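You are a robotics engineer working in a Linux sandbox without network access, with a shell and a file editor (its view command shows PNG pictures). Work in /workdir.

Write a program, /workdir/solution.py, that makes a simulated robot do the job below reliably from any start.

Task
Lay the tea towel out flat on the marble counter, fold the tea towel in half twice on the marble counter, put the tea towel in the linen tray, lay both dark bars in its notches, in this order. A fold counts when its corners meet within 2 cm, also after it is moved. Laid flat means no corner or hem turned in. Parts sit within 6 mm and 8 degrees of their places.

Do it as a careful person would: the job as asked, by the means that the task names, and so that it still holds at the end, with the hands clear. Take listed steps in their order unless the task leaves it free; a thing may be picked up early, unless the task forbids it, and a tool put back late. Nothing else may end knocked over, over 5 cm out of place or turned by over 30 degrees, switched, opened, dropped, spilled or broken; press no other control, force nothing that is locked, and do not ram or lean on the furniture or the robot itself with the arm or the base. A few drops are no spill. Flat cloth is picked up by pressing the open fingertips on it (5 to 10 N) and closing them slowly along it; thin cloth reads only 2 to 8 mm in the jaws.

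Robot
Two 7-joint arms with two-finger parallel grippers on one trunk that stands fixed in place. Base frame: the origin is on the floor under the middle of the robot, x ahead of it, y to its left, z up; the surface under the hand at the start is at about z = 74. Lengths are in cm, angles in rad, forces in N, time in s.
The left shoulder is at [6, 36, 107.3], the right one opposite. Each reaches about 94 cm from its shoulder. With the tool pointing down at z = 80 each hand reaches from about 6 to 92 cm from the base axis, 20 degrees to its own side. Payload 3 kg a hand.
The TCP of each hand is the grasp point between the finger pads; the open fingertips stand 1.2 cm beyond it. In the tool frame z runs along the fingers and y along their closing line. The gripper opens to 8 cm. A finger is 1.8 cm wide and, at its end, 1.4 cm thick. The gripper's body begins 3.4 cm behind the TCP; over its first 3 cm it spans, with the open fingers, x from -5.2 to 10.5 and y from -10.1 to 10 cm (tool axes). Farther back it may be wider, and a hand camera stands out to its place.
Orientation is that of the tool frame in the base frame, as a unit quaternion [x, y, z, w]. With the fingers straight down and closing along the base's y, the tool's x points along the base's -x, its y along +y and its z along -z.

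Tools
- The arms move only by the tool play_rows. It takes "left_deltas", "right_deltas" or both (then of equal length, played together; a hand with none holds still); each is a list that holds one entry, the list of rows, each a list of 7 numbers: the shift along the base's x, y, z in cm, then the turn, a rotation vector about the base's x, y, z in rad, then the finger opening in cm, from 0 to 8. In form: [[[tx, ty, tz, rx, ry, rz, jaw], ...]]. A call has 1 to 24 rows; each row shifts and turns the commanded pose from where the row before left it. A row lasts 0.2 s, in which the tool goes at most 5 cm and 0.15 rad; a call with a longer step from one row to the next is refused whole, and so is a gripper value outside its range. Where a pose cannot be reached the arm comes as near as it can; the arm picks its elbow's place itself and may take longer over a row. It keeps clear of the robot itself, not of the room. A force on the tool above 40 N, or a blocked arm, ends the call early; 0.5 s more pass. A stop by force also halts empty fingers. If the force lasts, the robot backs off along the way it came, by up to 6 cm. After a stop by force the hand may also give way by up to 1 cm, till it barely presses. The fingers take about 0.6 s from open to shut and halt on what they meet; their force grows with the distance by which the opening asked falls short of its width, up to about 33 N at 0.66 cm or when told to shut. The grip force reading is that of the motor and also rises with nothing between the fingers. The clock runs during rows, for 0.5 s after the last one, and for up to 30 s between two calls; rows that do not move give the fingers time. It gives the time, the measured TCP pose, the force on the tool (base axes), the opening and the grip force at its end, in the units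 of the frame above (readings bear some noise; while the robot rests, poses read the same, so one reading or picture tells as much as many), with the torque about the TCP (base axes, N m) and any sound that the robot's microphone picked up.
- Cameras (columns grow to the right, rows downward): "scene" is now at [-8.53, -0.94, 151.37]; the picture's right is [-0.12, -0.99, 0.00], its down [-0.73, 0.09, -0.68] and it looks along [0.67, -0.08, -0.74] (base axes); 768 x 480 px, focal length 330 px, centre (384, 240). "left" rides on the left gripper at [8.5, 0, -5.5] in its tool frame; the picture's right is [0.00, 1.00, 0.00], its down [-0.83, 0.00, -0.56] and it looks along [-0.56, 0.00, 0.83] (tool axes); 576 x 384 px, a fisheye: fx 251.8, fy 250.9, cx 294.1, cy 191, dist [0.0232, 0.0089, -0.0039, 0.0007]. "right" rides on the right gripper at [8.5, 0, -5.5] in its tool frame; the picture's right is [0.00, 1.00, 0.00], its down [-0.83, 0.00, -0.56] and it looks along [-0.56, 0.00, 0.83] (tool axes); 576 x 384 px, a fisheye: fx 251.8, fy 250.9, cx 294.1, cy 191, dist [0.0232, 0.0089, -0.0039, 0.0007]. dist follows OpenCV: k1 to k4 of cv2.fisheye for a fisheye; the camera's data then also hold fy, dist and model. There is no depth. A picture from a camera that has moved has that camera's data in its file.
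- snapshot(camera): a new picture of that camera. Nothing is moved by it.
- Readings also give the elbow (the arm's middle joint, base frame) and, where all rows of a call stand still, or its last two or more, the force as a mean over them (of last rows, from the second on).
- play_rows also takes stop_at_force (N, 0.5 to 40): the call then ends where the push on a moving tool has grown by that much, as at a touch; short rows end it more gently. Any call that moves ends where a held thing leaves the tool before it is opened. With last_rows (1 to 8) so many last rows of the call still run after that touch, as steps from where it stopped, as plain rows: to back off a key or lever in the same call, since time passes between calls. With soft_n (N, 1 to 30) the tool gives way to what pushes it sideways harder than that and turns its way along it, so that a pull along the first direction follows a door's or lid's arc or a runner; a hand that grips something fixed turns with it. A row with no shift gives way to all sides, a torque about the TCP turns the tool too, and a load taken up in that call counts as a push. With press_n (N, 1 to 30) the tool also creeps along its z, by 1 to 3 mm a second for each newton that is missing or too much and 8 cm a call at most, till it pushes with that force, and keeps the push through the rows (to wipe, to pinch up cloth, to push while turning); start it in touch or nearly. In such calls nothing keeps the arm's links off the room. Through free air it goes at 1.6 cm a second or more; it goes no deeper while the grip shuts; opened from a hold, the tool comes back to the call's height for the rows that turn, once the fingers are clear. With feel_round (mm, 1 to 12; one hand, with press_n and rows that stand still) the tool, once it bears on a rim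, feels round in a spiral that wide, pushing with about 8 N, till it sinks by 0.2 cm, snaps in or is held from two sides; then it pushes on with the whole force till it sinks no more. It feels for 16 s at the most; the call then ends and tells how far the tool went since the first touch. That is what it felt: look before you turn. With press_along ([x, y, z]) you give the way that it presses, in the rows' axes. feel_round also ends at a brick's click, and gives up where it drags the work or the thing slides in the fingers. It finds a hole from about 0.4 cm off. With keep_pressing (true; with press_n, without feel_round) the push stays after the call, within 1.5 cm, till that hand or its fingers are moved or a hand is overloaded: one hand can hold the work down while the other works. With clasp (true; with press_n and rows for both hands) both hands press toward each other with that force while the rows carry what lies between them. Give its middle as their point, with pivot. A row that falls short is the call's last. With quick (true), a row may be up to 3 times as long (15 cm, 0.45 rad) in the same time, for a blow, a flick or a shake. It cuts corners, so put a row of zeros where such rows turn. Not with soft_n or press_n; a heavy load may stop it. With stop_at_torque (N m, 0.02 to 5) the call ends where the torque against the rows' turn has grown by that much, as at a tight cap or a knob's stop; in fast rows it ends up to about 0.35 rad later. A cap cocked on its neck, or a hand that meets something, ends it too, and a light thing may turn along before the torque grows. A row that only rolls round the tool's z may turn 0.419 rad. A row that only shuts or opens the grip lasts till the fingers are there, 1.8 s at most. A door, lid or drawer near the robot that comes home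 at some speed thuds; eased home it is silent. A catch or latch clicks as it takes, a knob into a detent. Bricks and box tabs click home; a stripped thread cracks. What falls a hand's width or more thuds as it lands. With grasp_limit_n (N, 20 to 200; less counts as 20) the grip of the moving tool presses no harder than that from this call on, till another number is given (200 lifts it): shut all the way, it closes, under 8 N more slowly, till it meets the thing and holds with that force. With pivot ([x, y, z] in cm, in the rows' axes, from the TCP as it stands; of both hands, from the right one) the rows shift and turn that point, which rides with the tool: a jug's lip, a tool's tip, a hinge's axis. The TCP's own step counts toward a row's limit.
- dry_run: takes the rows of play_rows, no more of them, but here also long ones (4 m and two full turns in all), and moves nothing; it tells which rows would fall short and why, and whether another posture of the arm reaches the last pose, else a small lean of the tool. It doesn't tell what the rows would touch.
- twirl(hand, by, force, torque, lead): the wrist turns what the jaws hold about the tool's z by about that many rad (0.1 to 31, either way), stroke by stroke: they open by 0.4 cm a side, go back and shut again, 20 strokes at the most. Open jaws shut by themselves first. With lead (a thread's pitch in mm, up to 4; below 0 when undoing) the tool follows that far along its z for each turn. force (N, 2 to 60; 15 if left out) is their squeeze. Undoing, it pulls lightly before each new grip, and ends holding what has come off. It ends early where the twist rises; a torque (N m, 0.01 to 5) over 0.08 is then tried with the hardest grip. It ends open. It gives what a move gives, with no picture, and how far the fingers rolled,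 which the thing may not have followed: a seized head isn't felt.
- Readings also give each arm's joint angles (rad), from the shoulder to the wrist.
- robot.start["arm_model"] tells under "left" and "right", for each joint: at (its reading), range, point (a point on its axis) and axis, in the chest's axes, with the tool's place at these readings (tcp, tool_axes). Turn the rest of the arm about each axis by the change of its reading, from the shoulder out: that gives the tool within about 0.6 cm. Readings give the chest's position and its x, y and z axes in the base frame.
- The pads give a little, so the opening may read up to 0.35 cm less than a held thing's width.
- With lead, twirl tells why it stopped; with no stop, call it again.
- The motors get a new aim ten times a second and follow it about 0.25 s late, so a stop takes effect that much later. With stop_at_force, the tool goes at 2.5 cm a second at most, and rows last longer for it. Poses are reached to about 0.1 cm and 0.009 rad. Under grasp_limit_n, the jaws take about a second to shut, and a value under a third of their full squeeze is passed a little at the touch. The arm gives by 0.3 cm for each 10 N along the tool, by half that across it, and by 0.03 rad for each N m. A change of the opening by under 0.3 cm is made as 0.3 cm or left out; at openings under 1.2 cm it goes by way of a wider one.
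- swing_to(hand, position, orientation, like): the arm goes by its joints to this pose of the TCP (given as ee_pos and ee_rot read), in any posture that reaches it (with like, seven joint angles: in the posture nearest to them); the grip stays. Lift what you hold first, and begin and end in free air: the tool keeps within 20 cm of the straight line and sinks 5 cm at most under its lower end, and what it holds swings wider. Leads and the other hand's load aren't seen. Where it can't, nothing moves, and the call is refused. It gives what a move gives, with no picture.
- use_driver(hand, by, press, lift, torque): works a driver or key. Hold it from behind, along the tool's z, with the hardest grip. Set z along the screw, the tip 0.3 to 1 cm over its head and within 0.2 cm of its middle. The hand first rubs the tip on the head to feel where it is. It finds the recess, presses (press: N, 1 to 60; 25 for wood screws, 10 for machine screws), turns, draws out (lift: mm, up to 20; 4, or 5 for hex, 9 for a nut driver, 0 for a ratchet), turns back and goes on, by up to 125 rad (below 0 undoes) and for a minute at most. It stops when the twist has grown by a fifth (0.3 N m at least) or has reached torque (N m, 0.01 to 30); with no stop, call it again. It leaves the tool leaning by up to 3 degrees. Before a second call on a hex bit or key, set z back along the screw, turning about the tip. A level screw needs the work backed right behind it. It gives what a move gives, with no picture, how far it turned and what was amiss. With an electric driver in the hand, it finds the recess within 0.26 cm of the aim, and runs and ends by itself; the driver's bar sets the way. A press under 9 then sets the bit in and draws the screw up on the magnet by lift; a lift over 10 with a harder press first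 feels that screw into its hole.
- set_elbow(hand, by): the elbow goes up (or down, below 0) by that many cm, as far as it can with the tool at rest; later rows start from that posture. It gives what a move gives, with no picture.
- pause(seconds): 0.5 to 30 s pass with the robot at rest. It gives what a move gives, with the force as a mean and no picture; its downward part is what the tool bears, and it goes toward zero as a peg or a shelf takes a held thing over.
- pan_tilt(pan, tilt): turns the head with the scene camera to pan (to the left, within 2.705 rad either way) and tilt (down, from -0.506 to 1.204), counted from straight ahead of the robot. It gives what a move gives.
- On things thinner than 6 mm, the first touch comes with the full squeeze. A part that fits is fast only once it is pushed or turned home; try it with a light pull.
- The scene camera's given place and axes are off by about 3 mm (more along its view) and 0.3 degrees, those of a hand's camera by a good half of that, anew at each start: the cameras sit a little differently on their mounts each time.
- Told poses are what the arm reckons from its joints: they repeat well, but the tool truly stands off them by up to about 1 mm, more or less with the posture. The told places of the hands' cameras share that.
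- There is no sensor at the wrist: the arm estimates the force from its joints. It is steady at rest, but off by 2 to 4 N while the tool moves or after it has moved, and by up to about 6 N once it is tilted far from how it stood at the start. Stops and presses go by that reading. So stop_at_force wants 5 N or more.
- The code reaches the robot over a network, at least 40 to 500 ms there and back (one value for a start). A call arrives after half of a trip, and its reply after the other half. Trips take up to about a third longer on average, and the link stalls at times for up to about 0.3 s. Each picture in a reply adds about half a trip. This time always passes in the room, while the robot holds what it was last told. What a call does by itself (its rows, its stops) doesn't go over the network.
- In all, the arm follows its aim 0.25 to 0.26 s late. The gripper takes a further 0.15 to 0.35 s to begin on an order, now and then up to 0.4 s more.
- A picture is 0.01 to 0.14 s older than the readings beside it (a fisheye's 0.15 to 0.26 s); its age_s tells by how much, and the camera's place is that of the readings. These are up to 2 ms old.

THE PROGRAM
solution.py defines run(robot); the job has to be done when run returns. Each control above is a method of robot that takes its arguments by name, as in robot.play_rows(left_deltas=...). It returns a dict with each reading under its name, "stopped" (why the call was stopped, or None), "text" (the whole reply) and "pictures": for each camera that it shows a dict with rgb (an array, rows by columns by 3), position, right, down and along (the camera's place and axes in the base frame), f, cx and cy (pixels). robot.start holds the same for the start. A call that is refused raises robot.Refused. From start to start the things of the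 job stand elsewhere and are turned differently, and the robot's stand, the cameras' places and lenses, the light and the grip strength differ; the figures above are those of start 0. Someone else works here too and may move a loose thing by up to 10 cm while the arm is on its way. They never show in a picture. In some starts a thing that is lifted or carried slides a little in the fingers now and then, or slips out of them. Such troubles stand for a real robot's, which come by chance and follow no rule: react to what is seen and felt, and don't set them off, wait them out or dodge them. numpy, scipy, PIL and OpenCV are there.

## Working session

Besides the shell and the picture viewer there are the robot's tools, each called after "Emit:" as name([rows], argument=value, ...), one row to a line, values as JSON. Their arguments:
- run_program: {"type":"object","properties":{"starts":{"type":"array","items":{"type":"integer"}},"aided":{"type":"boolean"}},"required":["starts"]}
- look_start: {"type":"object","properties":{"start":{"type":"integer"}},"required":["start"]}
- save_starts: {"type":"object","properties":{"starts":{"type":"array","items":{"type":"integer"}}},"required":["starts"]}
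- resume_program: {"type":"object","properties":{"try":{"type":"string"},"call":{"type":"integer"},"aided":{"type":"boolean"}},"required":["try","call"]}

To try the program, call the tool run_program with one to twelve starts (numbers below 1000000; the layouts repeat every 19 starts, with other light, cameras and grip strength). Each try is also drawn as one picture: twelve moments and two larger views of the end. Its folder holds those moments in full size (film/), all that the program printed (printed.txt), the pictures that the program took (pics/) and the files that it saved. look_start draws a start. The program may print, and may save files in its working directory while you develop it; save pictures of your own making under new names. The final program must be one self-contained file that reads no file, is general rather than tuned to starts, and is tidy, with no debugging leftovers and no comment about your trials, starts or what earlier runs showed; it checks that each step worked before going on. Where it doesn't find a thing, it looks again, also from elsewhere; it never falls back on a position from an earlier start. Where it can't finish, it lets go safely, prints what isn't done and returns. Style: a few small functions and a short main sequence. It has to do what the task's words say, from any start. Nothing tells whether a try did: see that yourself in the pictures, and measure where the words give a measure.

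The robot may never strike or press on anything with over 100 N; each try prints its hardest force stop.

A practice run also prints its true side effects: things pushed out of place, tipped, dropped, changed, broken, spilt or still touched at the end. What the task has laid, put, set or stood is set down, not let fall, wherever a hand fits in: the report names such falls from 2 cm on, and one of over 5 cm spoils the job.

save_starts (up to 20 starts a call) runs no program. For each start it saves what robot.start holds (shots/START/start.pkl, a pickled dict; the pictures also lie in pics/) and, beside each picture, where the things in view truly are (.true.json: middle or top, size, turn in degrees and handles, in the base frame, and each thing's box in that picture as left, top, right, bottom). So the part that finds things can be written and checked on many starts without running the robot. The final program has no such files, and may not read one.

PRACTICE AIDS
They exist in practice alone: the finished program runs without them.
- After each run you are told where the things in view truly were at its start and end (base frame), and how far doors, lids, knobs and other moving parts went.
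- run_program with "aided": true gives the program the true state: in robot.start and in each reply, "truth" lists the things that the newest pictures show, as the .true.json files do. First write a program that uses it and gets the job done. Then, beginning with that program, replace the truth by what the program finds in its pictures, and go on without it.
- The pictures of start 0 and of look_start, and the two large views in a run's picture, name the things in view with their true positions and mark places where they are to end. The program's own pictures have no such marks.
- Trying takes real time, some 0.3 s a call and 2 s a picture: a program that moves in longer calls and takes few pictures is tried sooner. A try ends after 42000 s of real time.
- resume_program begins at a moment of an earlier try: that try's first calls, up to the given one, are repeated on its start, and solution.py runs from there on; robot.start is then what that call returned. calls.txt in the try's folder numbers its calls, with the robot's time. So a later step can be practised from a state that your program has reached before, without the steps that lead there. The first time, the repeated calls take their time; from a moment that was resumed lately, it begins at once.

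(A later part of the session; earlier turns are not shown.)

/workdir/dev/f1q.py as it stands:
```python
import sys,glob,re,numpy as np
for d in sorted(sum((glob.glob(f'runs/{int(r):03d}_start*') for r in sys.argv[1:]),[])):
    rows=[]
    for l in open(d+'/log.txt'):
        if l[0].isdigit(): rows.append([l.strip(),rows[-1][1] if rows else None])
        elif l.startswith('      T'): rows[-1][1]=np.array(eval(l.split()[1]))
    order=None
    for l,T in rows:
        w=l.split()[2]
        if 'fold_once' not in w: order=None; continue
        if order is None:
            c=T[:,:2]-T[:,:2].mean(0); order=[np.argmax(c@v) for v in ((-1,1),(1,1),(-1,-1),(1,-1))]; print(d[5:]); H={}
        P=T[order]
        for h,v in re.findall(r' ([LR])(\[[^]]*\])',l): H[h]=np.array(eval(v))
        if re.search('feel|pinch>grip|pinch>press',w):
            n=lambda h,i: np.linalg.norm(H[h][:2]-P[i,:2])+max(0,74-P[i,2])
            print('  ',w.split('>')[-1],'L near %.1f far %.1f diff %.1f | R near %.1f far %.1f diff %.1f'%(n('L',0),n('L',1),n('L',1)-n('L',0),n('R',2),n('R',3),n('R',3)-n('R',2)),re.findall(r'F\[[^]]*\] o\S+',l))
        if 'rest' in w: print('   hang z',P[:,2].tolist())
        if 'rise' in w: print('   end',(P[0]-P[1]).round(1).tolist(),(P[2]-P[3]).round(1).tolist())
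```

Emit:
run_program(starts=[38,39,41,42,45,47,48,51,52,53,55,56], aided=true)

```text
start 38: the program ran to its end; ended at 886 s after 376 calls; force stops 0; side effects: none; picture: runs/047_start38/film.png
truly, at the start (base frame, cm): tea towel middle [66.6, 24.0, 76.1], its own corners [[51.0, 19.4, 74.1], [65.8, 16.9, 74.1], [74.7, 32.6, 74.1], [68.4, 25.5, 81.4]], 22% lying open; marble counter top [75.0, -9.0, 74.0], turned 90.0 degrees; linen tray top [73.5, -47.0, 74.8], turned -90.0 degrees; dark bar middle [51.5, -42.7, 74.8], turned -93.0 degrees; dark bar middle [56.5, -46.5, 74.8], turned -92.0 degrees; linen tray middle [73.5, -47.0, 76.3], turned -90.0 degrees
truly, at the end (base frame, cm): tea towel middle [73.1, -46.5, 75.3], its own corners [[61.5, -38.3, 76.1], [62.8, -37.6, 75.7], [61.6, -38.3, 74.9], [65.7, -41.7, 76.4]], 26% lying open; marble counter top [75.0, -9.0, 74.0], turned 90.0 degrees; linen tray top [73.5, -47.0, 74.8], turned -90.0 degrees; dark bar middle [51.5, -42.7, 74.8], turned -93.0 degrees; dark bar middle [56.5, -46.5, 74.8], turned -92.0 degrees; linen tray middle [73.5, -47.0, 76.3], turned -90.0 degrees; wing nut middle [55.0, 47.5, 75.2], turned -120.0 degrees; hopper lid middle [80.5, -68.3, 74.7], turned -90.0 degrees; thick washer middle [66.5, 48.5, 74.4], turned -90.0 degrees; copper hopper middle [70.5, -72.8, 76.3], turned -90.0 degrees; wing nut middle [59.5, 54.5, 75.2], turned -70.0 degrees; pusher block middle [74.0, 47.5, 75.8], turned -90.0 degrees; thick washer middle [67.5, 55.0, 74.4], turned -90.0 degrees; grounds drawer middle [56.4, -72.8, 76.3], turned -90.0 degrees; ring burr middle [79.5, -78.3, 75.1], turned -20.0 degrees; follower disc middle [78.0, 55.0, 75.8], turned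 -90.0 degrees
truly, parts that move: blue mailer left inner wall turns from 90 (shut) to 0 (open) degrees: -0 at the start, -0 to -0 on the way, -0 at the end; blue mailer left front ear turns from 90 (shut) to 0 (open) degrees: -0 at the start, -0 to -0 on the way, -0 at the end; blue mailer front wall turns from 90 (shut) to 0 (open) degrees: 0 at the start, 0 to 0 on the way, 0 at the end

start 39: the program ran to its end; ended at 311 s after 126 calls; force stops 1, the hardest at 98 N; side effects: none; picture: runs/047_start39/film.png
truly, at the start (base frame, cm): tea towel middle [62.6, 39.8, 76.1], its own corners [[47.0, 38.2, 74.1], [60.8, 33.1, 74.1], [70.7, 48.0, 74.1], [62.8, 39.2, 79.0]], 21% lying open; marble counter top [64.9, 1.0, 74.0], turned 90.0 degrees; linen tray top [63.5, -37.0, 74.8], turned -90.0 degrees; dark bar middle [41.1, -30.3, 74.8], turned -88.0 degrees; dark bar middle [45.9, -35.5, 74.8], turned -91.0 degrees; linen tray middle [63.5, -37.0, 76.3], turned -90.0 degrees; mailer leaflet middle [78.6, 12.9, 88.7], turned -93.0 degrees; copper hopper middle [60.5, -62.8, 76.3], turned -90.0 degrees; hopper lid middle [70.5, -58.3, 74.7], turned -90.0 degrees; grounds drawer middle [46.4, -62.8, 76.3], turned -90.0 degrees
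truly, at the end (base frame, cm): tea towel middle [62.3, -38.3, 75.5], its own corners [[50.2, -45.3, 75.8], [50.5, -45.4, 75.9], [50.9, -45.3, 76.3], [52.2, -43.6, 74.9]], 24% lying open; marble counter top [64.9, 1.0, 74.0], turned 90.0 degrees; linen tray top [63.5, -37.0, 74.8], turned -90.0 degrees; dark bar middle [41.1, -30.3, 74.8], turned -88.0 degrees; dark bar middle [45.9, -35.5, 74.8], turned -91.0 degrees; linen tray middle [63.5, -37.0, 76.3], turned -90.0 degrees; wing nut middle [45.0, 57.5, 75.2], turned -120.0 degrees; hopper lid middle [70.5, -58.3, 74.7], turned -90.0 degrees; thick washer middle [56.5, 58.5, 74.4], turned -90.0 degrees; copper hopper middle [60.5, -62.8, 76.3], turned -90.0 degrees; wing nut middle [49.5, 64.5, 75.2], turned -70.0 degrees; pusher block middle [64.0, 57.5, 75.8], turned -90.0 degrees; thick washer middle [57.5, 65.0, 74.4], turned -90.0 degrees; grounds drawer middle [46.4, -62.8, 76.3], turned -90.0 degrees; ring burr middle [69.5, -68.3, 75.1], turned -20.0 degrees; follower disc middle [68.0, 65.0, 75.8], turned -90.0 degrees
truly, parts that move: blue mailer left inner wall turns from 90 (shut) to 0 (open) degrees: -0 at the start, -0 to -0 on the way, -0 at the end; blue mailer left outer wall turns from 90 (shut) to 0 (open) degrees: -0 at the start, -0 to -0 on the way, -0 at the end; blue mailer left front ear turns from 90 (shut) to 0 (open) degrees: -0 at the start, -0 to -0 on the way, -0 at the end; blue mailer front wall turns from 90 (shut) to 0 (open) degrees: 0 at the start, 0 to 0 on the way, 0 at the end

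start 41: the program ran to its end; ended at 532 s after 254 calls; force stops 0; side effects: none; picture: runs/047_start41/film.png
truly, at the start (base frame, cm): tea towel middle [62.3, 28.4, 76.2], its own corners [[47.6, 22.1, 74.1], [62.6, 21.6, 74.1], [68.8, 38.5, 74.1], [63.6, 25.6, 79.7]], 22% lying open; marble counter top [70.0, -9.0, 74.0], turned 90.0 degrees; linen tray top [68.5, -47.0, 74.8], turned -90.0 degrees; dark bar middle [43.6, -43.6, 74.8], turned -92.0 degrees; dark bar middle [49.4, -45.6, 74.8], turned -79.0 degrees; mailer leaflet middle [87.4, -3.2, 88.7], turned -86.0 degrees; linen tray middle [68.5, -47.0, 76.3], turned -90.0 degrees; pusher block middle [69.0, 47.5, 75.8], turned -90.0 degrees
truly, at the end (base frame, cm): tea towel middle [68.5, -46.3, 75.5], its own corners [[57.4, -38.1, 75.9], [58.4, -36.8, 74.9], [57.6, -38.8, 74.9], [56.8, -37.6, 75.4]], 24% lying open; marble counter top [70.0, -9.0, 74.0], turned 90.0 degrees; linen tray top [68.5, -47.0, 74.8], turned -90.0 degrees; dark bar middle [43.6, -43.6, 74.8], turned -92.0 degrees; dark bar middle [49.4, -45.6, 74.8], turned -79.0 degrees; linen tray middle [68.5, -47.0, 76.3], turned -90.0 degrees; wing nut middle [50.0, 47.5, 75.2], turned -120.0 degrees; hopper lid middle [75.5, -68.3, 74.7], turned -90.0 degrees; thick washer middle [61.5, 48.5, 74.4], turned -90.0 degrees; copper hopper middle [65.5, -72.8, 76.3], turned -90.0 degrees; wing nut middle [54.5, 54.5, 75.2], turned -70.0 degrees; pusher block middle [69.0, 47.5, 75.8], turned -90.0 degrees; thick washer middle [62.5, 55.0, 74.4], turned -90.0 degrees; grounds drawer middle [51.4, -72.8, 76.3], turned -90.0 degrees; ring burr middle [74.5, -78.3, 75.1], turned -20.0 degrees; follower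 disc middle [73.0, 55.0, 75.8], turned -90.0 degrees

start 42: the program ran to its end; ended at 312 s after 144 calls; force stops 0; side effects: none; picture: runs/047_start42/film.png
truly, at the start (base frame, cm): tea towel middle [65.4, 37.1, 75.9], its own corners [[49.2, 35.3, 74.1], [64.2, 30.4, 74.1], [74.0, 45.8, 74.1], [70.2, 41.0, 75.1]], 23% lying open; marble counter top [70.0, -4.0, 74.0], turned 90.0 degrees; linen tray top [68.5, -42.0, 74.8], turned -90.0 degrees; dark bar middle [46.2, -42.7, 74.8], turned -90.0 degrees; dark bar middle [51.3, -41.4, 74.8], turned -88.0 degrees; linen tray middle [68.5, -42.0, 76.3], turned -90.0 degrees; mailer leaflet middle [87.5, -2.2, 88.7], turned -99.0 degrees; grounds drawer middle [51.4, -67.8, 76.3], turned -90.0 degrees
truly, at the end (base frame, cm): tea towel middle [66.8, -40.9, 75.2], its own corners [[56.0, -34.2, 76.1], [56.2, -31.7, 75.0], [56.1, -31.4, 75.5], [55.4, -32.9, 75.5]], 27% lying open; marble counter top [70.0, -4.0, 74.0], turned 90.0 degrees; linen tray top [68.5, -42.0, 74.8], turned -90.0 degrees; dark bar middle [46.2, -42.7, 74.8], turned -90.0 degrees; dark bar middle [51.3, -41.4, 74.8], turned -88.0 degrees; linen tray middle [68.5, -42.0, 76.3], turned -90.0 degrees; wing nut middle [50.0, 52.5, 75.2], turned -120.0 degrees; hopper lid middle [75.5, -63.3, 74.7], turned -90.0 degrees; thick washer middle [61.5, 53.5, 74.4], turned -90.0 degrees; copper hopper middle [65.5, -67.8, 76.3], turned -90.0 degrees; wing nut middle [54.5, 59.5, 75.2], turned -70.0 degrees; pusher block middle [69.0, 52.5, 75.8], turned -90.0 degrees; thick washer middle [62.5, 60.0, 74.4], turned -90.0 degrees; grounds drawer middle [51.4, -67.8, 76.3], turned -90.0 degrees; ring burr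 middle [74.5, -73.3, 75.1], turned -20.0 degrees; follower disc middle [73.0, 60.0, 75.8], turned -90.0 degrees
truly, parts that move: blue mailer left front ear turns from 90 (shut) to 0 (open) degrees: -0 at the start, -0 to -0 on the way, -0 at the end; blue mailer front wall turns from 90 (shut) to 0 (open) degrees: 0 at the start, 0 to 0 on the way, 0 at the end; blue mailer right front ear turns from 90 (shut) to 0 (open) degrees: -0 at the start, -0 to -0 on the way, -0 at the end

start 45: the program ran to its end; ended at 895 s after 346 calls; force stops 0; side effects: none; picture: runs/047_start45/film.png
truly, at the start (base frame, cm): tea towel middle [57.1, 19.9, 76.0], its own corners [[41.4, 24.2, 74.1], [53.5, 14.0, 74.1], [69.8, 21.6, 74.1], [62.9, 31.0, 74.1]], 24% lying open; marble counter top [60.0, -14.0, 74.0], turned 90.0 degrees; linen tray top [58.5, -52.0, 74.8], turned -90.0 degrees; dark bar middle [34.4, -50.7, 74.8], turned -100.0 degrees; dark bar middle [40.2, -51.5, 74.8], turned -90.0 degrees; mailer leaflet middle [78.5, -10.1, 88.7], turned -98.0 degrees; linen tray middle [58.5, -52.0, 76.3], turned -90.0 degrees; grounds drawer middle [41.4, -77.8, 76.3], turned -90.0 degrees; copper hopper middle [55.5, -77.8, 76.3], turned -90.0 degrees
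truly, at the end (base frame, cm): tea towel middle [54.4, 8.7, 74.9], its own corners [[41.5, 11.6, 74.1], [61.0, -12.3, 75.0], [38.4, 1.5, 74.1], [42.6, 24.3, 74.1]], 45% lying open; marble counter top [60.0, -14.0, 74.0], turned 90.0 degrees; linen tray top [58.5, -52.0, 74.8], turned -90.0 degrees; dark bar middle [34.4, -50.7, 74.8], turned -100.0 degrees; dark bar middle [40.2, -51.5, 74.8], turned -90.0 degrees; thick washer middle [51.5, 43.5, 74.4], turned -90.0 degrees; pusher block middle [59.0, 42.5, 75.8], turned -90.0 degrees; thick washer middle [52.5, 50.0, 74.4], turned -90.0 degrees; mailer leaflet middle [78.5, -10.1, 88.7], turned -98.0 degrees; press bar middle [38.5, 65.0, 74.9], turned -88.0 degrees; press base middle [55.0, 66.0, 81.6], turned -90.0 degrees
truly, parts that move: blue mailer left front ear turns from 90 (shut) to 0 (open) degrees: -0 at the start, -0 to -0 on the way, -0 at the end; blue mailer front wall turns from 90 (shut) to 0 (open) degrees: 0 at the start, 0 to 0 on the way, 0 at the end

start 47: the program ran to its end; ended at 974 s after 385 calls; force stops 3, the hardest at 84 N; side effects: none; picture: runs/047_start47/film.png
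truly, at the start (base frame, cm): tea towel middle [51.8, 35.2, 76.2], its own corners [[35.4, 32.4, 74.1], [49.0, 28.6, 74.1], [62.5, 42.7, 74.1], [57.4, 38.5, 77.5]], 21% lying open; marble counter top [64.9, 1.0, 74.0], turned 90.0 degrees; linen tray top [63.5, -37.0, 74.8], turned -90.0 degrees; dark bar middle [39.1, -29.6, 74.8], turned -92.0 degrees; dark bar middle [45.3, -44.2, 74.8], turned -96.0 degrees; linen tray middle [63.5, -37.0, 76.3], turned -90.0 degrees; mailer leaflet middle [77.1, 3.1, 88.7], turned -77.0 degrees; hopper lid middle [70.5, -58.3, 74.7], turned -90.0 degrees; copper hopper middle [60.5, -62.8, 76.3], turned -90.0 degrees; grounds drawer middle [46.4, -62.8, 76.3], turned -90.0 degrees
truly, at the end (base frame, cm): tea towel middle [48.0, 1.1, 75.6], its own corners [[41.2, 6.1, 74.1], [55.2, -1.5, 74.1], [39.0, -6.9, 74.2], [37.0, -2.4, 74.1]], 24% lying open; marble counter top [64.9, 1.0, 74.0], turned 90.0 degrees; linen tray top [63.5, -37.0, 74.8], turned -90.0 degrees; dark bar middle [39.1, -29.6, 74.8], turned -92.0 degrees; dark bar middle [45.3, -44.2, 74.8], turned -96.0 degrees; linen tray middle [63.5, -37.0, 76.3], turned -90.0 degrees
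truly, parts that move: blue mailer front wall turns from 90 (shut) to 0 (open) degrees: 0 at the start, 0 to 0 on the way, 0 at the end; blue mailer right front ear turns from 90 (shut) to 0 (open) degrees: -0 at the start, -0 to -0 on the way, -0 at the end; blue mailer right outer wall turns from 90 (shut) to 0 (open) degrees: -0 at the start, -0 to -0 on the way, -0 at the end; blue mailer right inner wall turns from 90 (shut) to 0 (open) degrees: -0 at the start, -0 to -0 on the way, -0 at the end

start 48: the program ran to its end; ended at 441 s after 170 calls; force stops 0; side effects: none; picture: runs/047_start48/film.png
truly, at the start (base frame, cm): tea towel middle [63.5, 40.9, 75.9], its own corners [[47.8, 39.8, 74.1], [59.5, 34.5, 74.1], [73.6, 47.8, 74.1], [64.0, 48.0, 74.3]], 23% lying open; marble counter top [74.9, 1.0, 74.0], turned 90.0 degrees; linen tray top [73.5, -37.0, 74.8], turned -90.0 degrees; dark bar middle [47.9, -31.1, 74.8], turned -93.0 degrees; dark bar middle [55.3, -25.4, 74.8], turned 82.0 degrees; linen tray middle [73.5, -37.0, 76.3], turned -90.0 degrees; mailer leaflet middle [92.6, 14.0, 88.7], turned -85.0 degrees; wing nut middle [55.0, 57.5, 75.2], turned -120.0 degrees; thick washer middle [66.5, 58.5, 74.4], turned -90.0 degrees; grounds drawer middle [56.4, -62.8, 76.3], turned -90.0 degrees; pusher block middle [74.0, 57.5, 75.8], turned -90.0 degrees
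truly, at the end (base frame, cm): tea towel middle [59.2, 17.1, 74.3], its own corners [[50.9, 39.8, 75.0], [51.7, -5.0, 74.3], [51.0, -5.6, 74.1], [51.4, 39.7, 74.1]], 50% lying open; marble counter top [74.9, 1.0, 74.0], turned 90.0 degrees; linen tray top [73.5, -37.0, 74.8], turned -90.0 degrees; dark bar middle [47.9, -31.1, 74.8], turned -93.0 degrees; dark bar middle [55.3, -25.4, 74.8], turned 82.0 degrees; linen tray middle [73.5, -37.0, 76.3], turned -90.0 degrees; mailer leaflet middle [92.6, 14.0, 88.7], turned -85.0 degrees
truly, parts that move: blue mailer front wall turns from 90 (shut) to 0 (open) degrees: 0 at the start, 0 to 0 on the way, 0 at the end; blue mailer right front ear turns from 90 (shut) to 0 (open) degrees: -0 at the start, -0 to -0 on the way, -0 at the end; blue mailer right outer wall turns from 90 (shut) to 0 (open) degrees: -0 at the start, -0 to -0 on the way, -0 at the end; blue mailer right inner wall turns from 90 (shut) to 0 (open) degrees: -0 at the start, -0 to -0 on the way, -0 at the end

start 51: the program ran to its end; ended at 323 s after 123 calls; force stops 0; side effects: none; picture: runs/047_start51/film.png
truly, at the start (base frame, cm): tea towel middle [67.9, 36.0, 76.0], its own corners [[52.7, 33.6, 74.1], [67.1, 29.3, 74.1], [78.0, 43.3, 74.1], [72.1, 41.9, 76.0]], 21% lying open; marble counter top [79.9, 1.0, 74.0], turned 90.0 degrees; linen tray top [78.5, -37.0, 74.8], turned -90.0 degrees; dark bar middle [55.4, -30.2, 74.8], turned -90.0 degrees; dark bar middle [60.0, -37.9, 74.8], turned -91.0 degrees; wing nut middle [60.0, 57.5, 75.2], turned -120.0 degrees; linen tray middle [78.5, -37.0, 76.3], turned -90.0 degrees; thick washer middle [71.5, 58.5, 74.4], turned -90.0 degrees; pusher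 block middle [79.0, 57.5, 75.8], turned -90.0 degrees
truly, at the end (base frame, cm): tea towel middle [78.3, -38.2, 75.4], its own corners [[66.3, -45.6, 75.4], [66.8, -45.5, 76.0], [67.0, -45.0, 76.5], [66.6, -45.4, 74.9]], 25% lying open; marble counter top [79.9, 1.0, 74.0], turned 90.0 degrees; linen tray top [78.5, -37.0, 74.8], turned -90.0 degrees; dark bar middle [55.4, -30.2, 74.8], turned -90.0 degrees; dark bar middle [60.0, -37.9, 74.8], turned -91.0 degrees; linen tray middle [78.5, -37.0, 76.3], turned -90.0 degrees; wing nut middle [60.0, 57.5, 75.2], turned -120.0 degrees; hopper lid middle [85.5, -58.3, 74.7], turned -90.0 degrees; thick washer middle [71.5, 58.5, 74.4], turned -90.0 degrees; copper hopper middle [75.5, -62.8, 76.3], turned -90.0 degrees; wing nut middle [64.5, 64.5, 75.2], turned -70.0 degrees; pusher block middle [79.0, 57.5, 75.8], turned -90.0 degrees; grounds drawer middle [61.4, -62.8, 76.3], turned -90.0 degrees; thick washer middle [72.5, 65.0, 74.4], turned -90.0 degrees; ring burr middle [84.5, -68.3, 75.1], turned -20.0 degrees; follower disc middle [83.0, 65.0, 75.8], turned -90.0 degrees
truly, parts that move: blue mailer left front ear turns from 90 (shut) to 0 (open) degrees: -0 at the start, -0 to -0 on the way, -0 at the end; blue mailer front wall turns from 90 (shut) to 0 (open) degrees: 0 at the start, 0 to 0 on the way, 0 at the end

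start 52: the program ran to its end; ended at 749 s after 348 calls; force stops 4, the hardest at 190 N; side effects: none; picture: runs/047_start52/film.png
truly, at the start (base frame, cm): tea towel middle [61.7, 40.0, 75.9], its own corners [[45.5, 37.3, 74.1], [60.0, 33.6, 74.1], [71.1, 49.2, 74.1], [65.2, 47.1, 75.0]], 23% lying open; marble counter top [74.9, 6.0, 74.0], turned 90.0 degrees; linen tray top [73.5, -32.0, 74.8], turned -90.0 degrees; dark bar middle [50.5, -26.4, 74.8], turned -93.0 degrees; dark bar middle [54.5, -30.7, 74.8], turned -90.0 degrees; mailer leaflet middle [89.5, 16.8, 88.7], turned -84.0 degrees; linen tray middle [73.5, -32.0, 76.3], turned -90.0 degrees
truly, at the end (base frame, cm): tea towel middle [61.4, 35.9, 75.4], its own corners [[60.7, 20.3, 74.7], [57.0, 49.0, 75.4], [60.3, 42.6, 77.6], [53.7, 33.5, 74.1]], 27% lying open; marble counter top [74.9, 6.0, 74.0], turned 90.0 degrees; dark bar middle [50.5, -26.4, 74.8], turned -93.0 degrees; dark bar middle [54.5, -30.7, 74.8], turned -90.0 degrees; mailer leaflet middle [89.5, 16.8, 88.7], turned -84.0 degrees; wing nut middle [55.0, 62.5, 75.2], turned -120.0 degrees; thick washer middle [66.5, 63.5, 74.4], turned -90.0 degrees; pusher block middle [74.0, 62.5, 75.8], turned -90.0 degrees; wing nut middle [59.5, 69.5, 75.2], turned -70.0 degrees; thick washer middle [67.5, 70.0, 74.4], turned -90.0 degrees; follower disc middle [78.0, 70.0, 75.8], turned -90.0 degrees
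truly, parts that move: blue mailer left inner wall turns from 90 (shut) to 0 (open) degrees: -0 at the start, -0 to -0 on the way, -0 at the end; blue mailer left wall top turns from 90 (shut) to 0 (open) degrees: -0 at the start, -0 to -0 on the way, -0 at the end; blue mailer left outer wall turns from 90 (shut) to 0 (open) degrees: -0 at the start, -0 to -0 on the way, -0 at the end; blue mailer left front ear turns from 90 (shut) to 0 (open) degrees: -0 at the start, -0 to -0 on the way, -0 at the end; blue mailer front wall turns from 90 (shut) to 0 (open) degrees: 0 at the start, 0 to 0 on the way, 0 at the end

start 53: the program ran to its end; ended at 497 s after 203 calls; force stops 1, the hardest at 65 N; side effects: none; picture: runs/047_start53/film.png
truly, at the start (base frame, cm): tea towel middle [73.4, 42.6, 76.2], its own corners [[57.6, 40.1, 74.1], [70.2, 36.0, 74.1], [83.6, 50.1, 74.1], [77.6, 47.2, 78.1]], 21% lying open; marble counter top [79.9, 6.0, 74.0], turned 90.0 degrees; linen tray top [78.5, -32.0, 74.8], turned -90.0 degrees; dark bar middle [55.4, -19.7, 74.8], turned -96.0 degrees; dark bar middle [61.2, -32.0, 74.8], turned -91.0 degrees; linen tray middle [78.5, -32.0, 76.3], turned -90.0 degrees; wing nut middle [60.0, 62.5, 75.2], turned -120.0 degrees; grounds drawer middle [61.4, -57.8, 76.3], turned -90.0 degrees; thick washer middle [71.5, 63.5, 74.4], turned -90.0 degrees
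truly, at the end (base frame, cm): tea towel middle [77.6, -32.6, 75.3], its own corners [[66.7, -39.6, 76.6], [65.8, -39.9, 74.9], [65.6, -40.4, 75.6], [71.0, -34.6, 75.2]], 26% lying open; marble counter top [79.9, 6.0, 74.0], turned 90.0 degrees; linen tray top [78.5, -32.0, 74.8], turned -90.0 degrees; dark bar middle [55.4, -19.7, 74.8], turned -96.0 degrees; dark bar middle [61.2, -32.0, 74.8], turned -91.0 degrees; linen tray middle [78.5, -32.0, 76.3], turned -90.0 degrees; wing nut middle [60.0, 62.5, 75.2], turned -120.0 degrees; hopper lid middle [85.5, -53.3, 74.7], turned -90.0 degrees; copper hopper middle [75.5, -57.8, 76.3], turned -90.0 degrees; thick washer middle [71.5, 63.5, 74.4], turned -90.0 degrees; wing nut middle [64.5, 69.5, 75.2], turned -70.0 degrees; pusher block middle [79.0, 62.5, 75.8], turned -90.0 degrees; grounds drawer middle [61.4, -57.8, 76.3], turned -90.0 degrees; thick washer middle [72.5, 70.0, 74.4], turned -90.0 degrees; ring burr middle [84.5, -63.3, 75.1], turned -20.0 degrees; mailer leaflet middle [96.9, 2.9, 88.7], turned -102.0 degrees
truly, parts that move: blue mailer left inner wall turns from 90 (shut) to 0 (open) degrees: -0 at the start, -0 to -0 on the way, -0 at the end; blue mailer left outer wall turns from 90 (shut) to 0 (open) degrees: -0 at the start, -0 to -0 on the way, -0 at the end; blue mailer left front ear turns from 90 (shut) to 0 (open) degrees: -0 at the start, -0 to -0 on the way, -0 at the end; blue mailer front wall turns from 90 (shut) to 0 (open) degrees: 0 at the start, 0 to 0 on the way, 0 at the end; blue mailer right front ear turns from 90 (shut) to 0 (open) degrees: -0 at the start, -0 to -0 on the way, -0 at the end

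start 55: the program ran to its end; ended at 796 s after 319 calls; force stops 0; side effects: none; picture: runs/047_start55/film.png
truly, at the start (base frame, cm): tea towel middle [60.0, 28.2, 76.1], its own corners [[44.4, 31.5, 74.1], [56.0, 22.7, 74.1], [70.5, 32.5, 74.1], [65.5, 33.4, 78.6]], 22% lying open; marble counter top [70.0, -4.0, 74.0], turned 90.0 degrees; linen tray top [68.5, -42.0, 74.8], turned -90.0 degrees; dark bar middle [45.0, -40.8, 74.8], turned -95.0 degrees; dark bar middle [50.9, -41.0, 74.8], turned 92.0 degrees; linen tray middle [68.5, -42.0, 76.3], turned -90.0 degrees; mailer leaflet middle [86.6, 6.6, 88.7], turned -77.0 degrees
truly, at the end (base frame, cm): tea towel middle [51.7, 5.5, 74.4], its own corners [[37.7, 4.5, 74.5], [40.3, 6.1, 74.2], [38.9, 6.2, 74.2], [37.5, 4.3, 73.6]], 26% lying open; marble counter top [70.0, -4.0, 74.0], turned 90.0 degrees; linen tray top [68.5, -42.0, 74.8], turned -90.0 degrees; dark bar middle [45.0, -40.8, 74.8], turned -95.0 degrees; dark bar middle [50.9, -41.0, 74.8], turned 92.0 degrees; linen tray middle [68.5, -42.0, 76.3], turned -90.0 degrees; mailer leaflet middle [86.6, 6.6, 88.7], turned -77.0 degrees
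truly, parts that move: blue mailer left inner wall turns from 90 (shut) to 0 (open) degrees: -0 at the start, -0 to -0 on the way, -0 at the end; blue mailer left outer wall turns from 90 (shut) to 0 (open) degrees: -0 at the start, -0 to -0 on the way, -0 at the end; blue mailer left front ear turns from 90 (shut) to 0 (open) degrees: -0 at the start, -0 to -0 on the way, -0 at the end; blue mailer front wall turns from 90 (shut) to 0 (open) degrees: 0 at the start, 0 to 0 on the way, 0 at the end

start 56: the program ran to its end; ended at 840 s after 354 calls; force stops 0; side effects: none; picture: runs/047_start56/film.png
truly, at the start (base frame, cm): tea towel middle [65.3, 27.7, 76.3], its own corners [[49.5, 24.3, 74.1], [63.8, 21.2, 74.1], [73.7, 34.7, 74.1], [64.4, 26.8, 80.0]], 20% lying open; marble counter top [75.0, -4.0, 74.0], turned 90.0 degrees; linen tray top [73.5, -42.0, 74.8], turned -90.0 degrees; dark bar middle [49.6, -42.7, 74.8], turned -96.0 degrees; dark bar middle [55.5, -33.5, 74.8], turned -87.0 degrees; linen tray middle [73.5, -42.0, 76.3], turned -90.0 degrees; grounds drawer middle [56.4, -67.8, 76.3], turned -90.0 degrees; mailer leaflet middle [96.8, -5.2, 88.7], turned -86.0 degrees
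truly, at the end (base frame, cm): tea towel middle [72.2, -40.3, 75.4], its own corners [[61.3, -33.9, 75.8], [60.5, -32.7, 75.2], [60.4, -32.1, 75.5], [61.2, -33.2, 76.3]], 26% lying open; marble counter top [75.0, -4.0, 74.0], turned 90.0 degrees; linen tray top [73.5, -42.0, 74.8], turned -90.0 degrees; dark bar middle [49.6, -42.7, 74.8], turned -96.0 degrees; dark bar middle [55.5, -33.5, 74.8], turned -87.0 degrees; linen tray middle [73.5, -42.0, 76.3], turned -90.0 degrees; wing nut middle [55.0, 52.5, 75.2], turned -120.0 degrees; hopper lid middle [80.5, -63.3, 74.7], turned -90.0 degrees; thick washer middle [66.5, 53.5, 74.4], turned -90.0 degrees; copper hopper middle [70.5, -67.8, 76.3], turned -90.0 degrees; wing nut middle [59.5, 59.5, 75.2], turned -70.0 degrees; pusher block middle [74.0, 52.5, 75.8], turned -90.0 degrees; thick washer middle [67.5, 60.0, 74.4], turned -90.0 degrees; grounds drawer middle [56.4, -67.8, 76.3], turned -90.0 degrees; ring burr middle [79.5, -73.3, 75.1], turned -20.0 degrees; follower disc middle [78.0, 60.0, 75.8], turned -90.0 degrees
truly, parts that move: blue mailer front wall turns from 90 (shut) to 0 (open) degrees: 0 at the start, 0 to 0 on the way, 0 at the end; blue mailer right front ear turns from 90 (shut) to 0 (open) degrees: -0 at the start, -0 to -0 on the way, -0 at the end
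```

```bash
cd /workdir; for d in runs/047_*; do mkdir -p keep/$(basename $d); cp -r $d/pics keep/$(basename $d)/; done; python dev/f2q.py 47; python dev/story.py 47 34 | cut -c1-700
```

```text
047_start38  | grip 0.55 0.31 z[79.3, 80.7] 0.31 -> 45.9/45.9 | grip 0.62 0.35 z[76.1, 78.4] 0.35 -> 5.9/5.9 clamp 0.53 5.3/5.4 tray 5.4/5.5 end 5.4/5.5
047_start39  | grip 0.7 0.68 z[77.7, 78.0] 0.68 -> 0.6/1.3 clamp 0.48 2.8/3.5 tray 2.6/2.8 end 2.6/2.8
047_start41  | grip 0.47 0.2 z[74.5, 76.3] 0.2 -> 45.8/45.8 | grip 0.31 0.31 z[76.9, 78.9] 0.31 -> 45.7/45.7 | grip 0.55 0.2 z[74.3, 76.6] 0.2 -> 45.7/45.7 | grip 0.2 0.2 z[74.6, 80.8] 0.2 -> 45.9/45.9 | grip 0.74 0.47 z[77.0, 77.2] 0.47 -> 2.1/2.4 clamp 0.39 2.0/2.1 tray 2.2/2.2 end 2.2/2.2
047_start42  | grip 0.72 0.65 z[77.8, 78.0] 0.68 -> 1.8/2.3 clamp 0.43 1.7/1.7 tray 2.8/2.9 end 2.8/2.9
047_start45  | grip 0.65 0.62 z[77.4, 77.4] 0.65 -> 1.2/2.2
047_start48  | grip 0.62 0.28 z[77.9, 78.5] 0.28 -> 45.5/45.5 | grip 0.74 0.19 z[75.1, 78.2] 0.19 -> 45.5/45.5 | grip 1.08 1.02 z[74.3, 77.7] 1.02 -> 45.6/45.6 | grip 0.19 0.19 z[75.0, 78.1] 0.19 -> 45.4/45.4
047_start51  | grip 0.63 0.6 z[75.7, 77.3] 0.61 -> 0.7/2.4 clamp 0.5 0.9/1.1 tray 0.9/1.7 end 0.9/1.7
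047_start52  | grip 1.06 1.04 z[76.2, 77.4] 1.04 -> 45.8/45.8 | grip 0.27 0.25 z[74.8, 78.2] 0.25 -> 45.6/45.6 | grip 1.03 0.44 z[77.4, 78.0] 0.4 -> 4.1/5.0 clamp 0.53 4.9/5.0 tray 5.5/5.7 end 5.5/5.7
047_start53  | grip 0.51 0.51 z[77.9, 79.8] 0.51 -> 5.9/5.9 clamp 0.41 5.5/6.2 tray 7.9/7.9 end 7.9/7.9
047_start55  | grip 0.39 0.24 z[79.0, 80.0] 0.24 -> 45.7/45.7 | grip 0.46 0.24 z[76.9, 77.5] 0.24 -> 45.9/45.9 | grip 0.68 0.26 z[78.9, 79.3] 0.26 -> 46.0/46.0 | grip 0.26 0.26 z[75.8, 79.1] 0.26 -> 45.1/45.1 | grip 0.39 0.19 z[75.3, 78.8] 0.19 -> 45.3/45.3 | grip 0.41 0.39 z[77.5, 79.2] 0.41 -> 3.2/3.8
047_start56  | grip 0.23 0.23 z[74.1, 77.0] 0.23 -> 45.6/45.6 | grip 0.61 0.27 z[77.3, 78.1] 0.27 -> 45.5/45.5 | grip 0.7 0.68 z[76.9, 77.6] 0.65 -> 1.5/2.3 clamp 0.43 1.0/1.1 tray 1.2/1.3 end 1.2/1.3 | grip 0.41 0.41 z[77.5, 79.0] 0.41 -> 1.8/2.2 clamp 0.41 1.4/1.5 tray 2.0/2.0 end 2.0/2.0
s38 [0] 19:Lc0(2,0.62) ~ 29tail:Rc2(3,0.55) △ !30: the held thing left t {stopped in row 3 (right hand): the} 45:Lc3(1,0.9) ~ 56tail:Rc1(1,0.31) △ 70:Rc2(1,0.25) LAY U13.65@81(0.85) DRAW 93:Lc3(2,0.95) ~ 103tail:Rc1(1,1.06) △ 117:Rc2(1,0.24) LAY DRAW 140:Lc3(4,0.69) ~ 150tail:Rc1(2,0.29) △ FLAP 175:Lc2(8,0.28) ~ {towel does not trail} FLAP 200:Lc1(5,0.76) ~ {towel does not trail} !217: the held thing left t 218:Lc3(8,0.43) ~ 228tail:Rc1(2,0.66) △ {towel is not laid flat} 250:Lc0(1,0.35) ~ 260tail:Rc2(2,0.28) △ 274:Rc1(1,0.34) LAY U1.34@285(0.97) SMOOTH U0.92@298(0.99) F1 303:L0.48R0.35 strip311=4.6,2.3 F2 315:L0.55 strip322=4.6,2.5 F2 326:L0.62 pack337=5.8 pack344=5.7 pack351=5.7 pack358=5.7
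s39 [0] 19:Lc0(2,0.42) ~ 29tail:Rc2(4,0.49) △ 43:Rc1(1,0.53) LAY U3.00@54(0.95) SMOOTH !59: the force on the tool {stopped in row 1 (left hand): the } U0.65@64(0.88) SQUARE U0.63@72(0.99) F1 77:L0.23R0.25 strip85=0.9,1.4 F2 89:L0.7 pack100=1.0 pack108=2.9 CLAMP tray126=2.8
s41 [532] 19:Lc0(2,0.59) ~ 30tail:Rc2(2,0.55) △ 44:Rc1(2,0.23) LAY U0.66@55(0.98) F1 60:L0.27R0.27 strip68=0.9,0.9 F2 72:L0.47 strip79=0.9,1.2 F2 83:L0.31 strip90=0.6,1.2 F2 94:L0.55 {pinch catches one layer only} 110:Lc0(2,0.55) ~ 120tail:Rc2(1,0.9) △ 140:Lc3(2,0.16) ~ !141: the held thing left t {stopped in row 2 (left hand): the } 153:Lc3(2,0.2) ~ 163tail:Rc1(3,0.35) △ 177:Rc2(2,0.23) LAY U0.59@188(0.99) F1 193:L0.2R0.23 strip201=0.8,1.4 F2 205:L0.2 strip212=0.9,2.5 F2 216:L0.74 pack227=2.0 pack234=2.5 CLAMP tray252=2.2 {towel does not lie neatly in the t} {towel is not folded and in the tra}
s42 [0] 19:Lc0(2,0.25) ~ 29tail:Rc2(4,0.14) △ 49:Lc3(1,0.47) ~ 59tail:Rc2(3,0.5) △ 73:Rc2(1,0.25) LAY U0.71@84(0.99) F1 89:L0.47R0.43 strip97=1.5,1.0 F2 101:L0.72 pack112=1.9 pack119=2.5 pack126=3.1 CLAMP tray144=2.9
s45 [895] 19:Lc0(2,0.28) ~ 29tail:Rc2(4,0.7) △ 43:Rc1(2,0.57) LAY U0.79@54(0.98) F1 59:L0.42R0.35 strip67=1.0,1.1 F2 71:L0.65 pack82=1.6 pack90=1.7 CLAMP {right hand did not get where it wa} 106:Lc3(15,0.53) ~ 116tail:Rc0(2,0.5) △ 130:Rc3(0,0.3) LAY 149:Lc2(2,0.25) ~ 160tail:Rc0(2,0.4) △ under 180:Lc3(0,0.3) ~ 190tail:Rc1(1,0.28) △ 204:Rc2(1,0.42) LAY !212: the arm was blocked ( {stopped in row 1 (left hand): the } !214: the arm was blocked ( FLAP 228:Lc2(2,0.4) ~ 238tail:Rc0(3,1.0) △ 256:Lc3(0,0.25) ~ 266tail:Rc1(3,0.35) △ 286:Lc2(2,0.25) ~ 296tail:Rc0(1,0.3) △ under 316:Lc3(0,0.5) ~ 326tail:Rc1(2,0.57) △ 340:Rc2(2,0.4) LAY !341: the held thing left t {stopped in row 3 (right hand): the} {t
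s47 [974] DRAW 24:Lc0(2,0.21) ~ 34tail:Rc2(3,0.26) △ DRAW !53: the force on the tool {stopped in row 1 (left hand): the } DRAW !63: the force on the tool 70:Lc3(2,0.13) ~ 80tail:Rc1(4,0.72) △ DRAW 105:Lc0(2,0.0) !108: the force on the tool 109:Lc0(2,0.25) ~ 119tail:Rc1(1,0.37) △ DRAW FLAP 148:Lc3(3,0.52) ~ !149: the held thing left t {stopped in row 4 (left hand): the } DRAW FLAP 170:Lc3(3,0.26) ~ 180tail:Rc1(5,0.23) △ FLAP 200:Lc1(16,0.51) ~ {towel does not trail} {towel is not laid flat} DRAW 229:Lc0(9,0.46) ~ 239tail:Rc1(5,0.28) △ 253:Rc2(2,0.64) LAY FLAP 275:Lc0(2,0.2) ~ 285tail:Rc2(1,0.53) △ FLAP 309:Lc1(1,0.32) ~ {left hand did not get where it was} FLAP 327:Lc3(5,0.42) ~ {left hand di
s48 [440] 19:Lc0(2,0.47) ~ 29tail:Rc2(1,0.47) △ 43:Rc1(1,0.47) LAY U0.68@54(0.97) F1 59:L0.22R0.25 strip67=1.3,1.1 F2 71:L0.62 strip78=1.3,0.8 {towel is out of shape} 90:Lc0(1,0.47) ~ 100tail:Rc2(1,0.25) △ 114:Rc1(1,0.65) LAY U0.86@125(1.0) F1 130:L0.53R0.5 strip138=1.6,1.2 F2 142:L0.74 strip149=1.5,0.9 F2 153:L1.08 strip160=1.0,1.0 F2 164:L0.19 {pinch catches one layer only} {towel is not folded and in the tra}
s51 [0] 19:Lc0(2,0.46) ~ 29tail:Rc2(2,0.55) △ 43:Rc1(2,0.24) LAY U1.33@56(0.97) SMOOTH U1.04@69(0.98) F1 74:L0.48R0.28 strip82=1.0,0.8 F2 86:L0.63 pack97=1.7 pack105=2.7 CLAMP tray123=1.7
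s52 [749] DRAW 24:Lc0(2,0.25) ~ 34tail:Rc2(2,0.57) △ 48:Rc1(2,0.19) LAY U1.64@59(0.95) SMOOTH U0.64@72(0.99) F1 77:L0.61R0.4 strip85=1.0,1.5 F2 89:L1.06 strip96=0.8,1.8 F2 100:L0.27 strip107=0.9,1.7 F2 111:L1.03 pack122=5.1 pack130=5.2 pack137=5.5 CLAMP tray155=5.7 {towel does not lie neatly in the t} FLAP FETCH 175:Rc2(13,1.04) {towel has to come back to its plac} 192:Lc3(17,0.53) ~ {towel does not trail} FLAP 219:Lc3(3,0.0) !222: the force on the tool 223:Lc3(4,0.0) 227:Lc3(2,0.0) {pinch caught no cloth} FLAP 243:Lc0(6,0.46) ~ {towel does not trail} 265:Lc3(3,0.15) ~ !275: the force on the tool 276tail:Rc1(4,0.0) 280tail:Rc1(4,0.0) 284tail:Rc1(4,0.0) {pinch caught no cloth} !285: the force
s53 [0] 19:Lc0(2,0.44) ~ 29tail:Rc2(2,0.17) △ 49:Lc3(0,0.41) ~ 59tail:Rc2(2,0.0) 63tail:Rc2(2,0.0) !66: the force on the tool 67tail:Rc2(3,0.0) {pinch caught no cloth} 80:Lc1(2,0.24) ~ 91tail:Rc3(1,0.27) △ 111:Lc2(1,0.17) ~ 121tail:Rc0(6,0.24) △ 135:Rc3(2,0.48) LAY U0.75@149(0.98) F1 154:L0.51R0.24 strip162=0.9,0.4 F2 166:L0.51 pack177=6.0 pack185=5.6 CLAMP tray203=7.9
s55 [796] 19:Lc0(2,0.2) ~ 29tail:Rc2(4,0.17) △ 43:Rc1(1,0.44) LAY U0.74@54(0.98) F1 59:L0.41R0.24 strip67=0.8,1.5 F2 71:L0.39 strip78=0.9,1.6 F2 82:L0.46 strip89=0.8,1.6 F2 93:L0.68 {pinch catches one layer only} 109:Lc0(2,0.34) ~ 119tail:Rc2(2,0.24) △ 139:Lc3(1,0.2) ~ 149tail:Rc1(1,0.44) △ 163:Rc2(1,0.2) LAY U8.02@174(0.88) DRAW 186:Lc3(1,0.36) ~ 196tail:Rc1(4,0.29) △ 210:Rc2(1,0.37) LAY U1.81@221(0.94) SMOOTH U1.45@234(0.99) SMOOTH U1.48@247(0.97) SMOOTH U1.42@260(0.98) F1 265:L0.2R0.26 strip273=1.6,2.2 F2 277:L0.26 strip284=1.7,2.3 F2 288:L0.39 strip295=1.8,2.1 F2 299:L0.41 pack310=3.5 pack317=3.4 {towel is out of shape} {towel is not folded and in the tra}
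s56 [840] 19:Lc0(2,0.23) ~ 29tail:Rc2(3,0.56) △ 43:Rc1(1,0.22) LAY U0.58@54(0.99) F1 59:L0.36R0.52 strip67=1.3,1.3 F2 71:L0.23 strip78=1.3,1.0 F2 82:L0.61 strip89=0.4,1.0 F2 93:L0.7 pack104=1.8 pack112=2.5 CLAMP tray130=1.3 {towel is out of shape} FLAP FETCH 150:Rc2(13,0.95) {towel has to come back to its plac} 165:Lc3(6,0.5) ~ 175tail:Rc3(1,0.31) △ 189:Rc0(2,0.79) LAY !190: the held thing left t {stopped in row 3 (right hand): the} 203:Lc0(2,0.23) ~ 213tail:Rc2(6,0.18) △ FLAP !234: the held thing left t 235:Lc0(2,0.85) ~ 246tail:Rc2(1,0.5) △ 264:Lc3(1,0.38) ~ 274tail:Rc1(2,0.79) △ 288:Rc2(2,0.43) LAY U0.90@299(0.97) F1 304:L0.22R0.47 strip312=1.0,1.5 F2 316:L0.41 pack327=1.6 pack334=2.8 CLA
```

```bash
cd /workdir; python dev/f1q.py 47 | grep -E "start|feel|end|hang" | sed -E "s/\['F.*//; s/near [0-9.]+ far [0-9.]+ //g" | tr '\n' ' ' | sed -E 's/ +/ /g; s/(0[0-9][0-9]_start)/\n\1/g' | cut -c1-330; echo; grep -H "passed its limit\|blocked" runs/047*/log.txt | grep -v "\*\*" | sed -E 's/runs\///; s/\/log.txt//; s/ \[[0-9]+\] / /; s/STOP stopped in//; s/: the force.*//' | cut -c1-200
```

```text
047_start38 feel L diff -0.6 | R diff 0.7 hang z [75.9, 76.8, 76.5, 76.4] end [-3.2, 3.2, 0.9] [-0.7, 1.6, 1.5] 
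047_start39 feel L diff 0.0 | R diff 0.7 hang z [76.5, 76.7, 76.0, 76.2] end [-0.3, 0.5, 0.7] [-0.4, 1.1, 0.8] 
047_start41 feel L diff -0.1 | R diff 0.4 hang z [76.0, 76.1, 76.4, 75.8] end [-0.7, 0.5, 0.4] [-0.1, 0.9, 0.1] 
047_start41 feel L diff 0.7 | R diff -0.3 hang z [76.3, 76.1, 77.9, 76.2] end [-0.4, -0.3, 0.6] [1.0, -0.6, 0.7] 
047_start42 feel L diff 0.7 | R diff 0.4 hang z [76.2, 76.3, 76.1, 76.0] end [-1.0, -0.8, 0.7] [-1.0, -0.2, 0.2] 
047_start45 feel L diff 0.2 | R diff 0.4 hang z [76.1, 76.2, 76.2, 76.1] end [-0.5, 0.7, 0.5] [-0.2, 1.1, 0.1] 
047_start48 feel L diff 1.0 | R diff 1.1 hang z [76.1, 76.1, 76.3, 75.9] end [-0.8, 0.5, 0.9] [-0.1, 1.1, -0.3] 
047_start48 feel L diff 0.6 | R diff 0.7 hang z [76.1, 76.1, 76.3, 75.9] end [-1.2, 0.4, 1.0] [-0.3, 1.2, -0.1] 
047_start51 feel L diff 0.0 | R diff 0.3 hang z [75.9, 76.2, 76.3, 76.1] end [-0.6, 0.6, 0.6] [-0.2, 0.8, 0.1] 
047_start52 feel L diff 0.2 | R diff 0.1 hang z [75.8, 75.9, 76.5, 76.4] end [-0.3, 0.8, 0.5] [-0.8, 1.3, 0.0] 
047_start53 feel L diff -0.1 | R diff 0.6 hang z [76.3, 76.6, 76.6, 76.0] end [-0.2, -0.4, 0.0] [-0.2, 0.9, 0.1] 
047_start55 feel L diff 0.0 | R diff -0.1 hang z [76.1, 76.1, 76.0, 76.1] end [-0.5, 0.6, 0.1] [-0.3, 1.4, 0.5] 
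047_start55 feel L diff 0.7 | R diff -1.7 hang z [76.4, 76.1, 76.5, 77.4] end [0.3, -0.7, 1.4] [-1.4, -1.6, 0.7] 
047_start56 feel L diff -0.1 | R diff -0.1 hang z [76.2, 76.2, 76.1, 76.1] end [-1.1, 0.6, 0.0] [-0.6, 1.0, 0.6] 
047_start56 feel L diff 0.1 | R diff -0.7 hang z [76.7, 76.3, 76.1, 76.8] end [-0.2, -1.0, 0.0] [-1.3, -0.1, 0.8] 

047_start39:59 spread>smooth>slide_sheet>stroke>rise>move L[37.3,32.5,75.4] F[0,-1,14] o8.0 R[37.3,4.6,75.4] F[0,0,1] o8.0  row 1 (left hand)
047_start45:212 spread>spread_by_corner>lay_flat>release>rise>move L[35.7,28.3,79.7] F[-1,-2,0] o4.95 R[35.7,-12.4,79.9] F[-2,0,1] o4.97  row 1 (left hand): the arm was blocked (arm near the robot'
047_start45:214 spread>put_down>release>rise>move L[35.7,28.3,79.7] F[-2,-2,0] o3.95 R[35.7,-12.4,79.9] F[-2,0,1] o3.98  row 1 (left hand): the arm was blocked (arm near the robot'
047_start47:53 spread>spread_by_corner><genexpr>>draw_in>stroke>rise>move L[42.7,28.9,75.4] F[0,0,3] o0.0  row 1 (left hand)
047_start47:63 spread>spread_by_corner><genexpr>>draw_in>stroke>press L[41.5,29.7,75.4] F[1,-2,3] o0.0  row 6 (left hand)
047_start47:108 spread>spread_by_corner><genexpr>>pinch>press L[38.2,33.3,75.4] F[0,0,2] o1.28  row 11 (left hand)
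047_start52:222 spread>spread_by_corner>pinch_flap>pinch_tip>pinch>press L[60.2,51.9,75.2] F[0,0,1] o4.45  row 7 (left hand)
047_start52:275 spread>spread_by_corner>pinch_tail>pinch_tip>pinch>press R[64.3,30.9,77.2] F[2,3,2] o4.24  row 7 (right hand)
047_start52:285 spread>put_down>move L[59.3,38.9,86.3] F[0,0,1] o0.13  row 12 (left hand)
047_start52:287 spread>put_down>release>rise>move L[59.8,39.3,88.6] F[2,0,1] o4.03 R[64.2,30.9,81.4] F[3,2,4] o4.01  row 3 (right hand)
047_start53:66 spread>spread_by_corner>pinch_tail>pinch_tip>pinch>press R[66.8,26.1,77.1] F[3,3,2] o6.15  row 7 (right hand)
```

```bash
cd /workdir; ls -t dev | tr '\n' ' '; echo; grep -l -i "strip\|fold_again\|fold2" dev/*.py | xargs wc -l; for d in $(ls runs | sed 's/_start.*//' | uniq); do echo -n "$d:$(ls -d runs/${d}_* | sed 's/.*start//' | tr '\n' ',') "; done; echo; ls old; grep -n "def pinch" -A22 old/src_1130/p3_move.py | head -40
```

```text
f4.py spy.py t_sheet.py t_pack.py trayv.py f2q.py t_shift.py t_card.py story.py smoke2.py f3.py ed.py t_top.py tails.py zc.py g1.py chir.py f1q.py tri.py smoke.py lays.py fq.py f2.py t_bar.py t_sheet2.py tt.py tv.py f1.py t_tray.py t4.py t3.py t2.py x14.py x13.py dry.py x12.py x11.py x10.py x9.py x8.py last.py x7.py x6.py x5.py x4.py pics.py x3.py crop.py var.sh x1.py x2.py t_corner.py tools.py pinches.py build.sh e10.py e9.py e8.py e7.py sheet.py e6.py base.py e5.py e4.py e3.py e2.py e1.py 
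    6 dev/dry.py
   14 dev/ed.py
   19 dev/f1q.py
   20 dev/f2q.py
   28 dev/f3.py
   53 dev/smoke.py
   60 dev/spy.py
   33 dev/story.py
   12 dev/tt.py
   10 dev/x1.py
   61 dev/x13.py
   70 dev/x14.py
  386 total
002:0, 003:0,1,7,8, 004:0,1,15,16,4,7,8,9, 005:0,12,18,2,3,6, 006:2, 007:2, 008:2, 009:2, 010:2, 011:2, 012:2, 013:2, 014:0,1,11,13,14,15,2,3,4,7,8,9, 015:0,1,10,15,3,5,7,8, 016:0,1,10,13,15,2,3,5,7,9, 017:10, 018:10, 019:10, 020:10, 021:10, 022:10, 023:10, 024:10, 025:10, 026:10, 027:10, 028:10, 029:10, 030:10, 031:10, 032:10, 033:10, 034:10, 035:10, 036:10, 037:10, 038:10, 039:10, 040:10, 041:10, 042:0,1,10,11,13,14,15,2,4,6,7,9, 043:100,101,102,103,105,106, 044:100,101,102,104,105,106, 045:11,13,16,2,29,43, 046:19,20,22,25,27,28,31,33, 047:38,39,41,42,45,47,48,51,52,53,55,56, 
src_0840
src_1130
src_1500
src_1630
src_1800
129:    def pinch(self, width, force, **edges):
130-        """Press the open fingertips on the cloth and close them along it, from wider apart if they catch nothing.
131-
132-        One finger sweeps an edge inward against the other. Where an edge has no inward, both close alike.
133-        """
134-        for extra in (0, 0.9, 1.8):
135-            self.jaw.update(dict.fromkeys(edges, width + extra))
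136-            widths, step = np.linspace(width + extra, 1.4, round((width + extra - 1.4) / 0.6) + 1, retstep=True)
137-            self.touch_down(**{hand: over(hand, edge._replace(at=edge.at + (widths[0] / 2 - 2) * edge.inward), TOUCH)
138-                               for hand, edge in edges.items()})
139-            self.press(force, **{hand: [[*edge.inward * -step / 2, 0, 0, 0, 0, w] for w in widths[1:]]
140-                                 for hand, edge in edges.items()})
141-            self.grip(0, *edges)
142-            edges = {hand: edge for hand, edge in edges.items() if not self.holds(hand)}
143-            if not edges:
144-                return
145-        raise Trouble("the pinch caught no cloth")
146-
147-    def rise(self, *hands, z=88):
148-        self.move(**{hand: [self.here(hand, max(81.5, self.at(hand)[2])), self.aloft(hand, z)] for hand in hands})
149-
150-    def release(self, width, *hands):
151-        self.grip(width, *hands)
```

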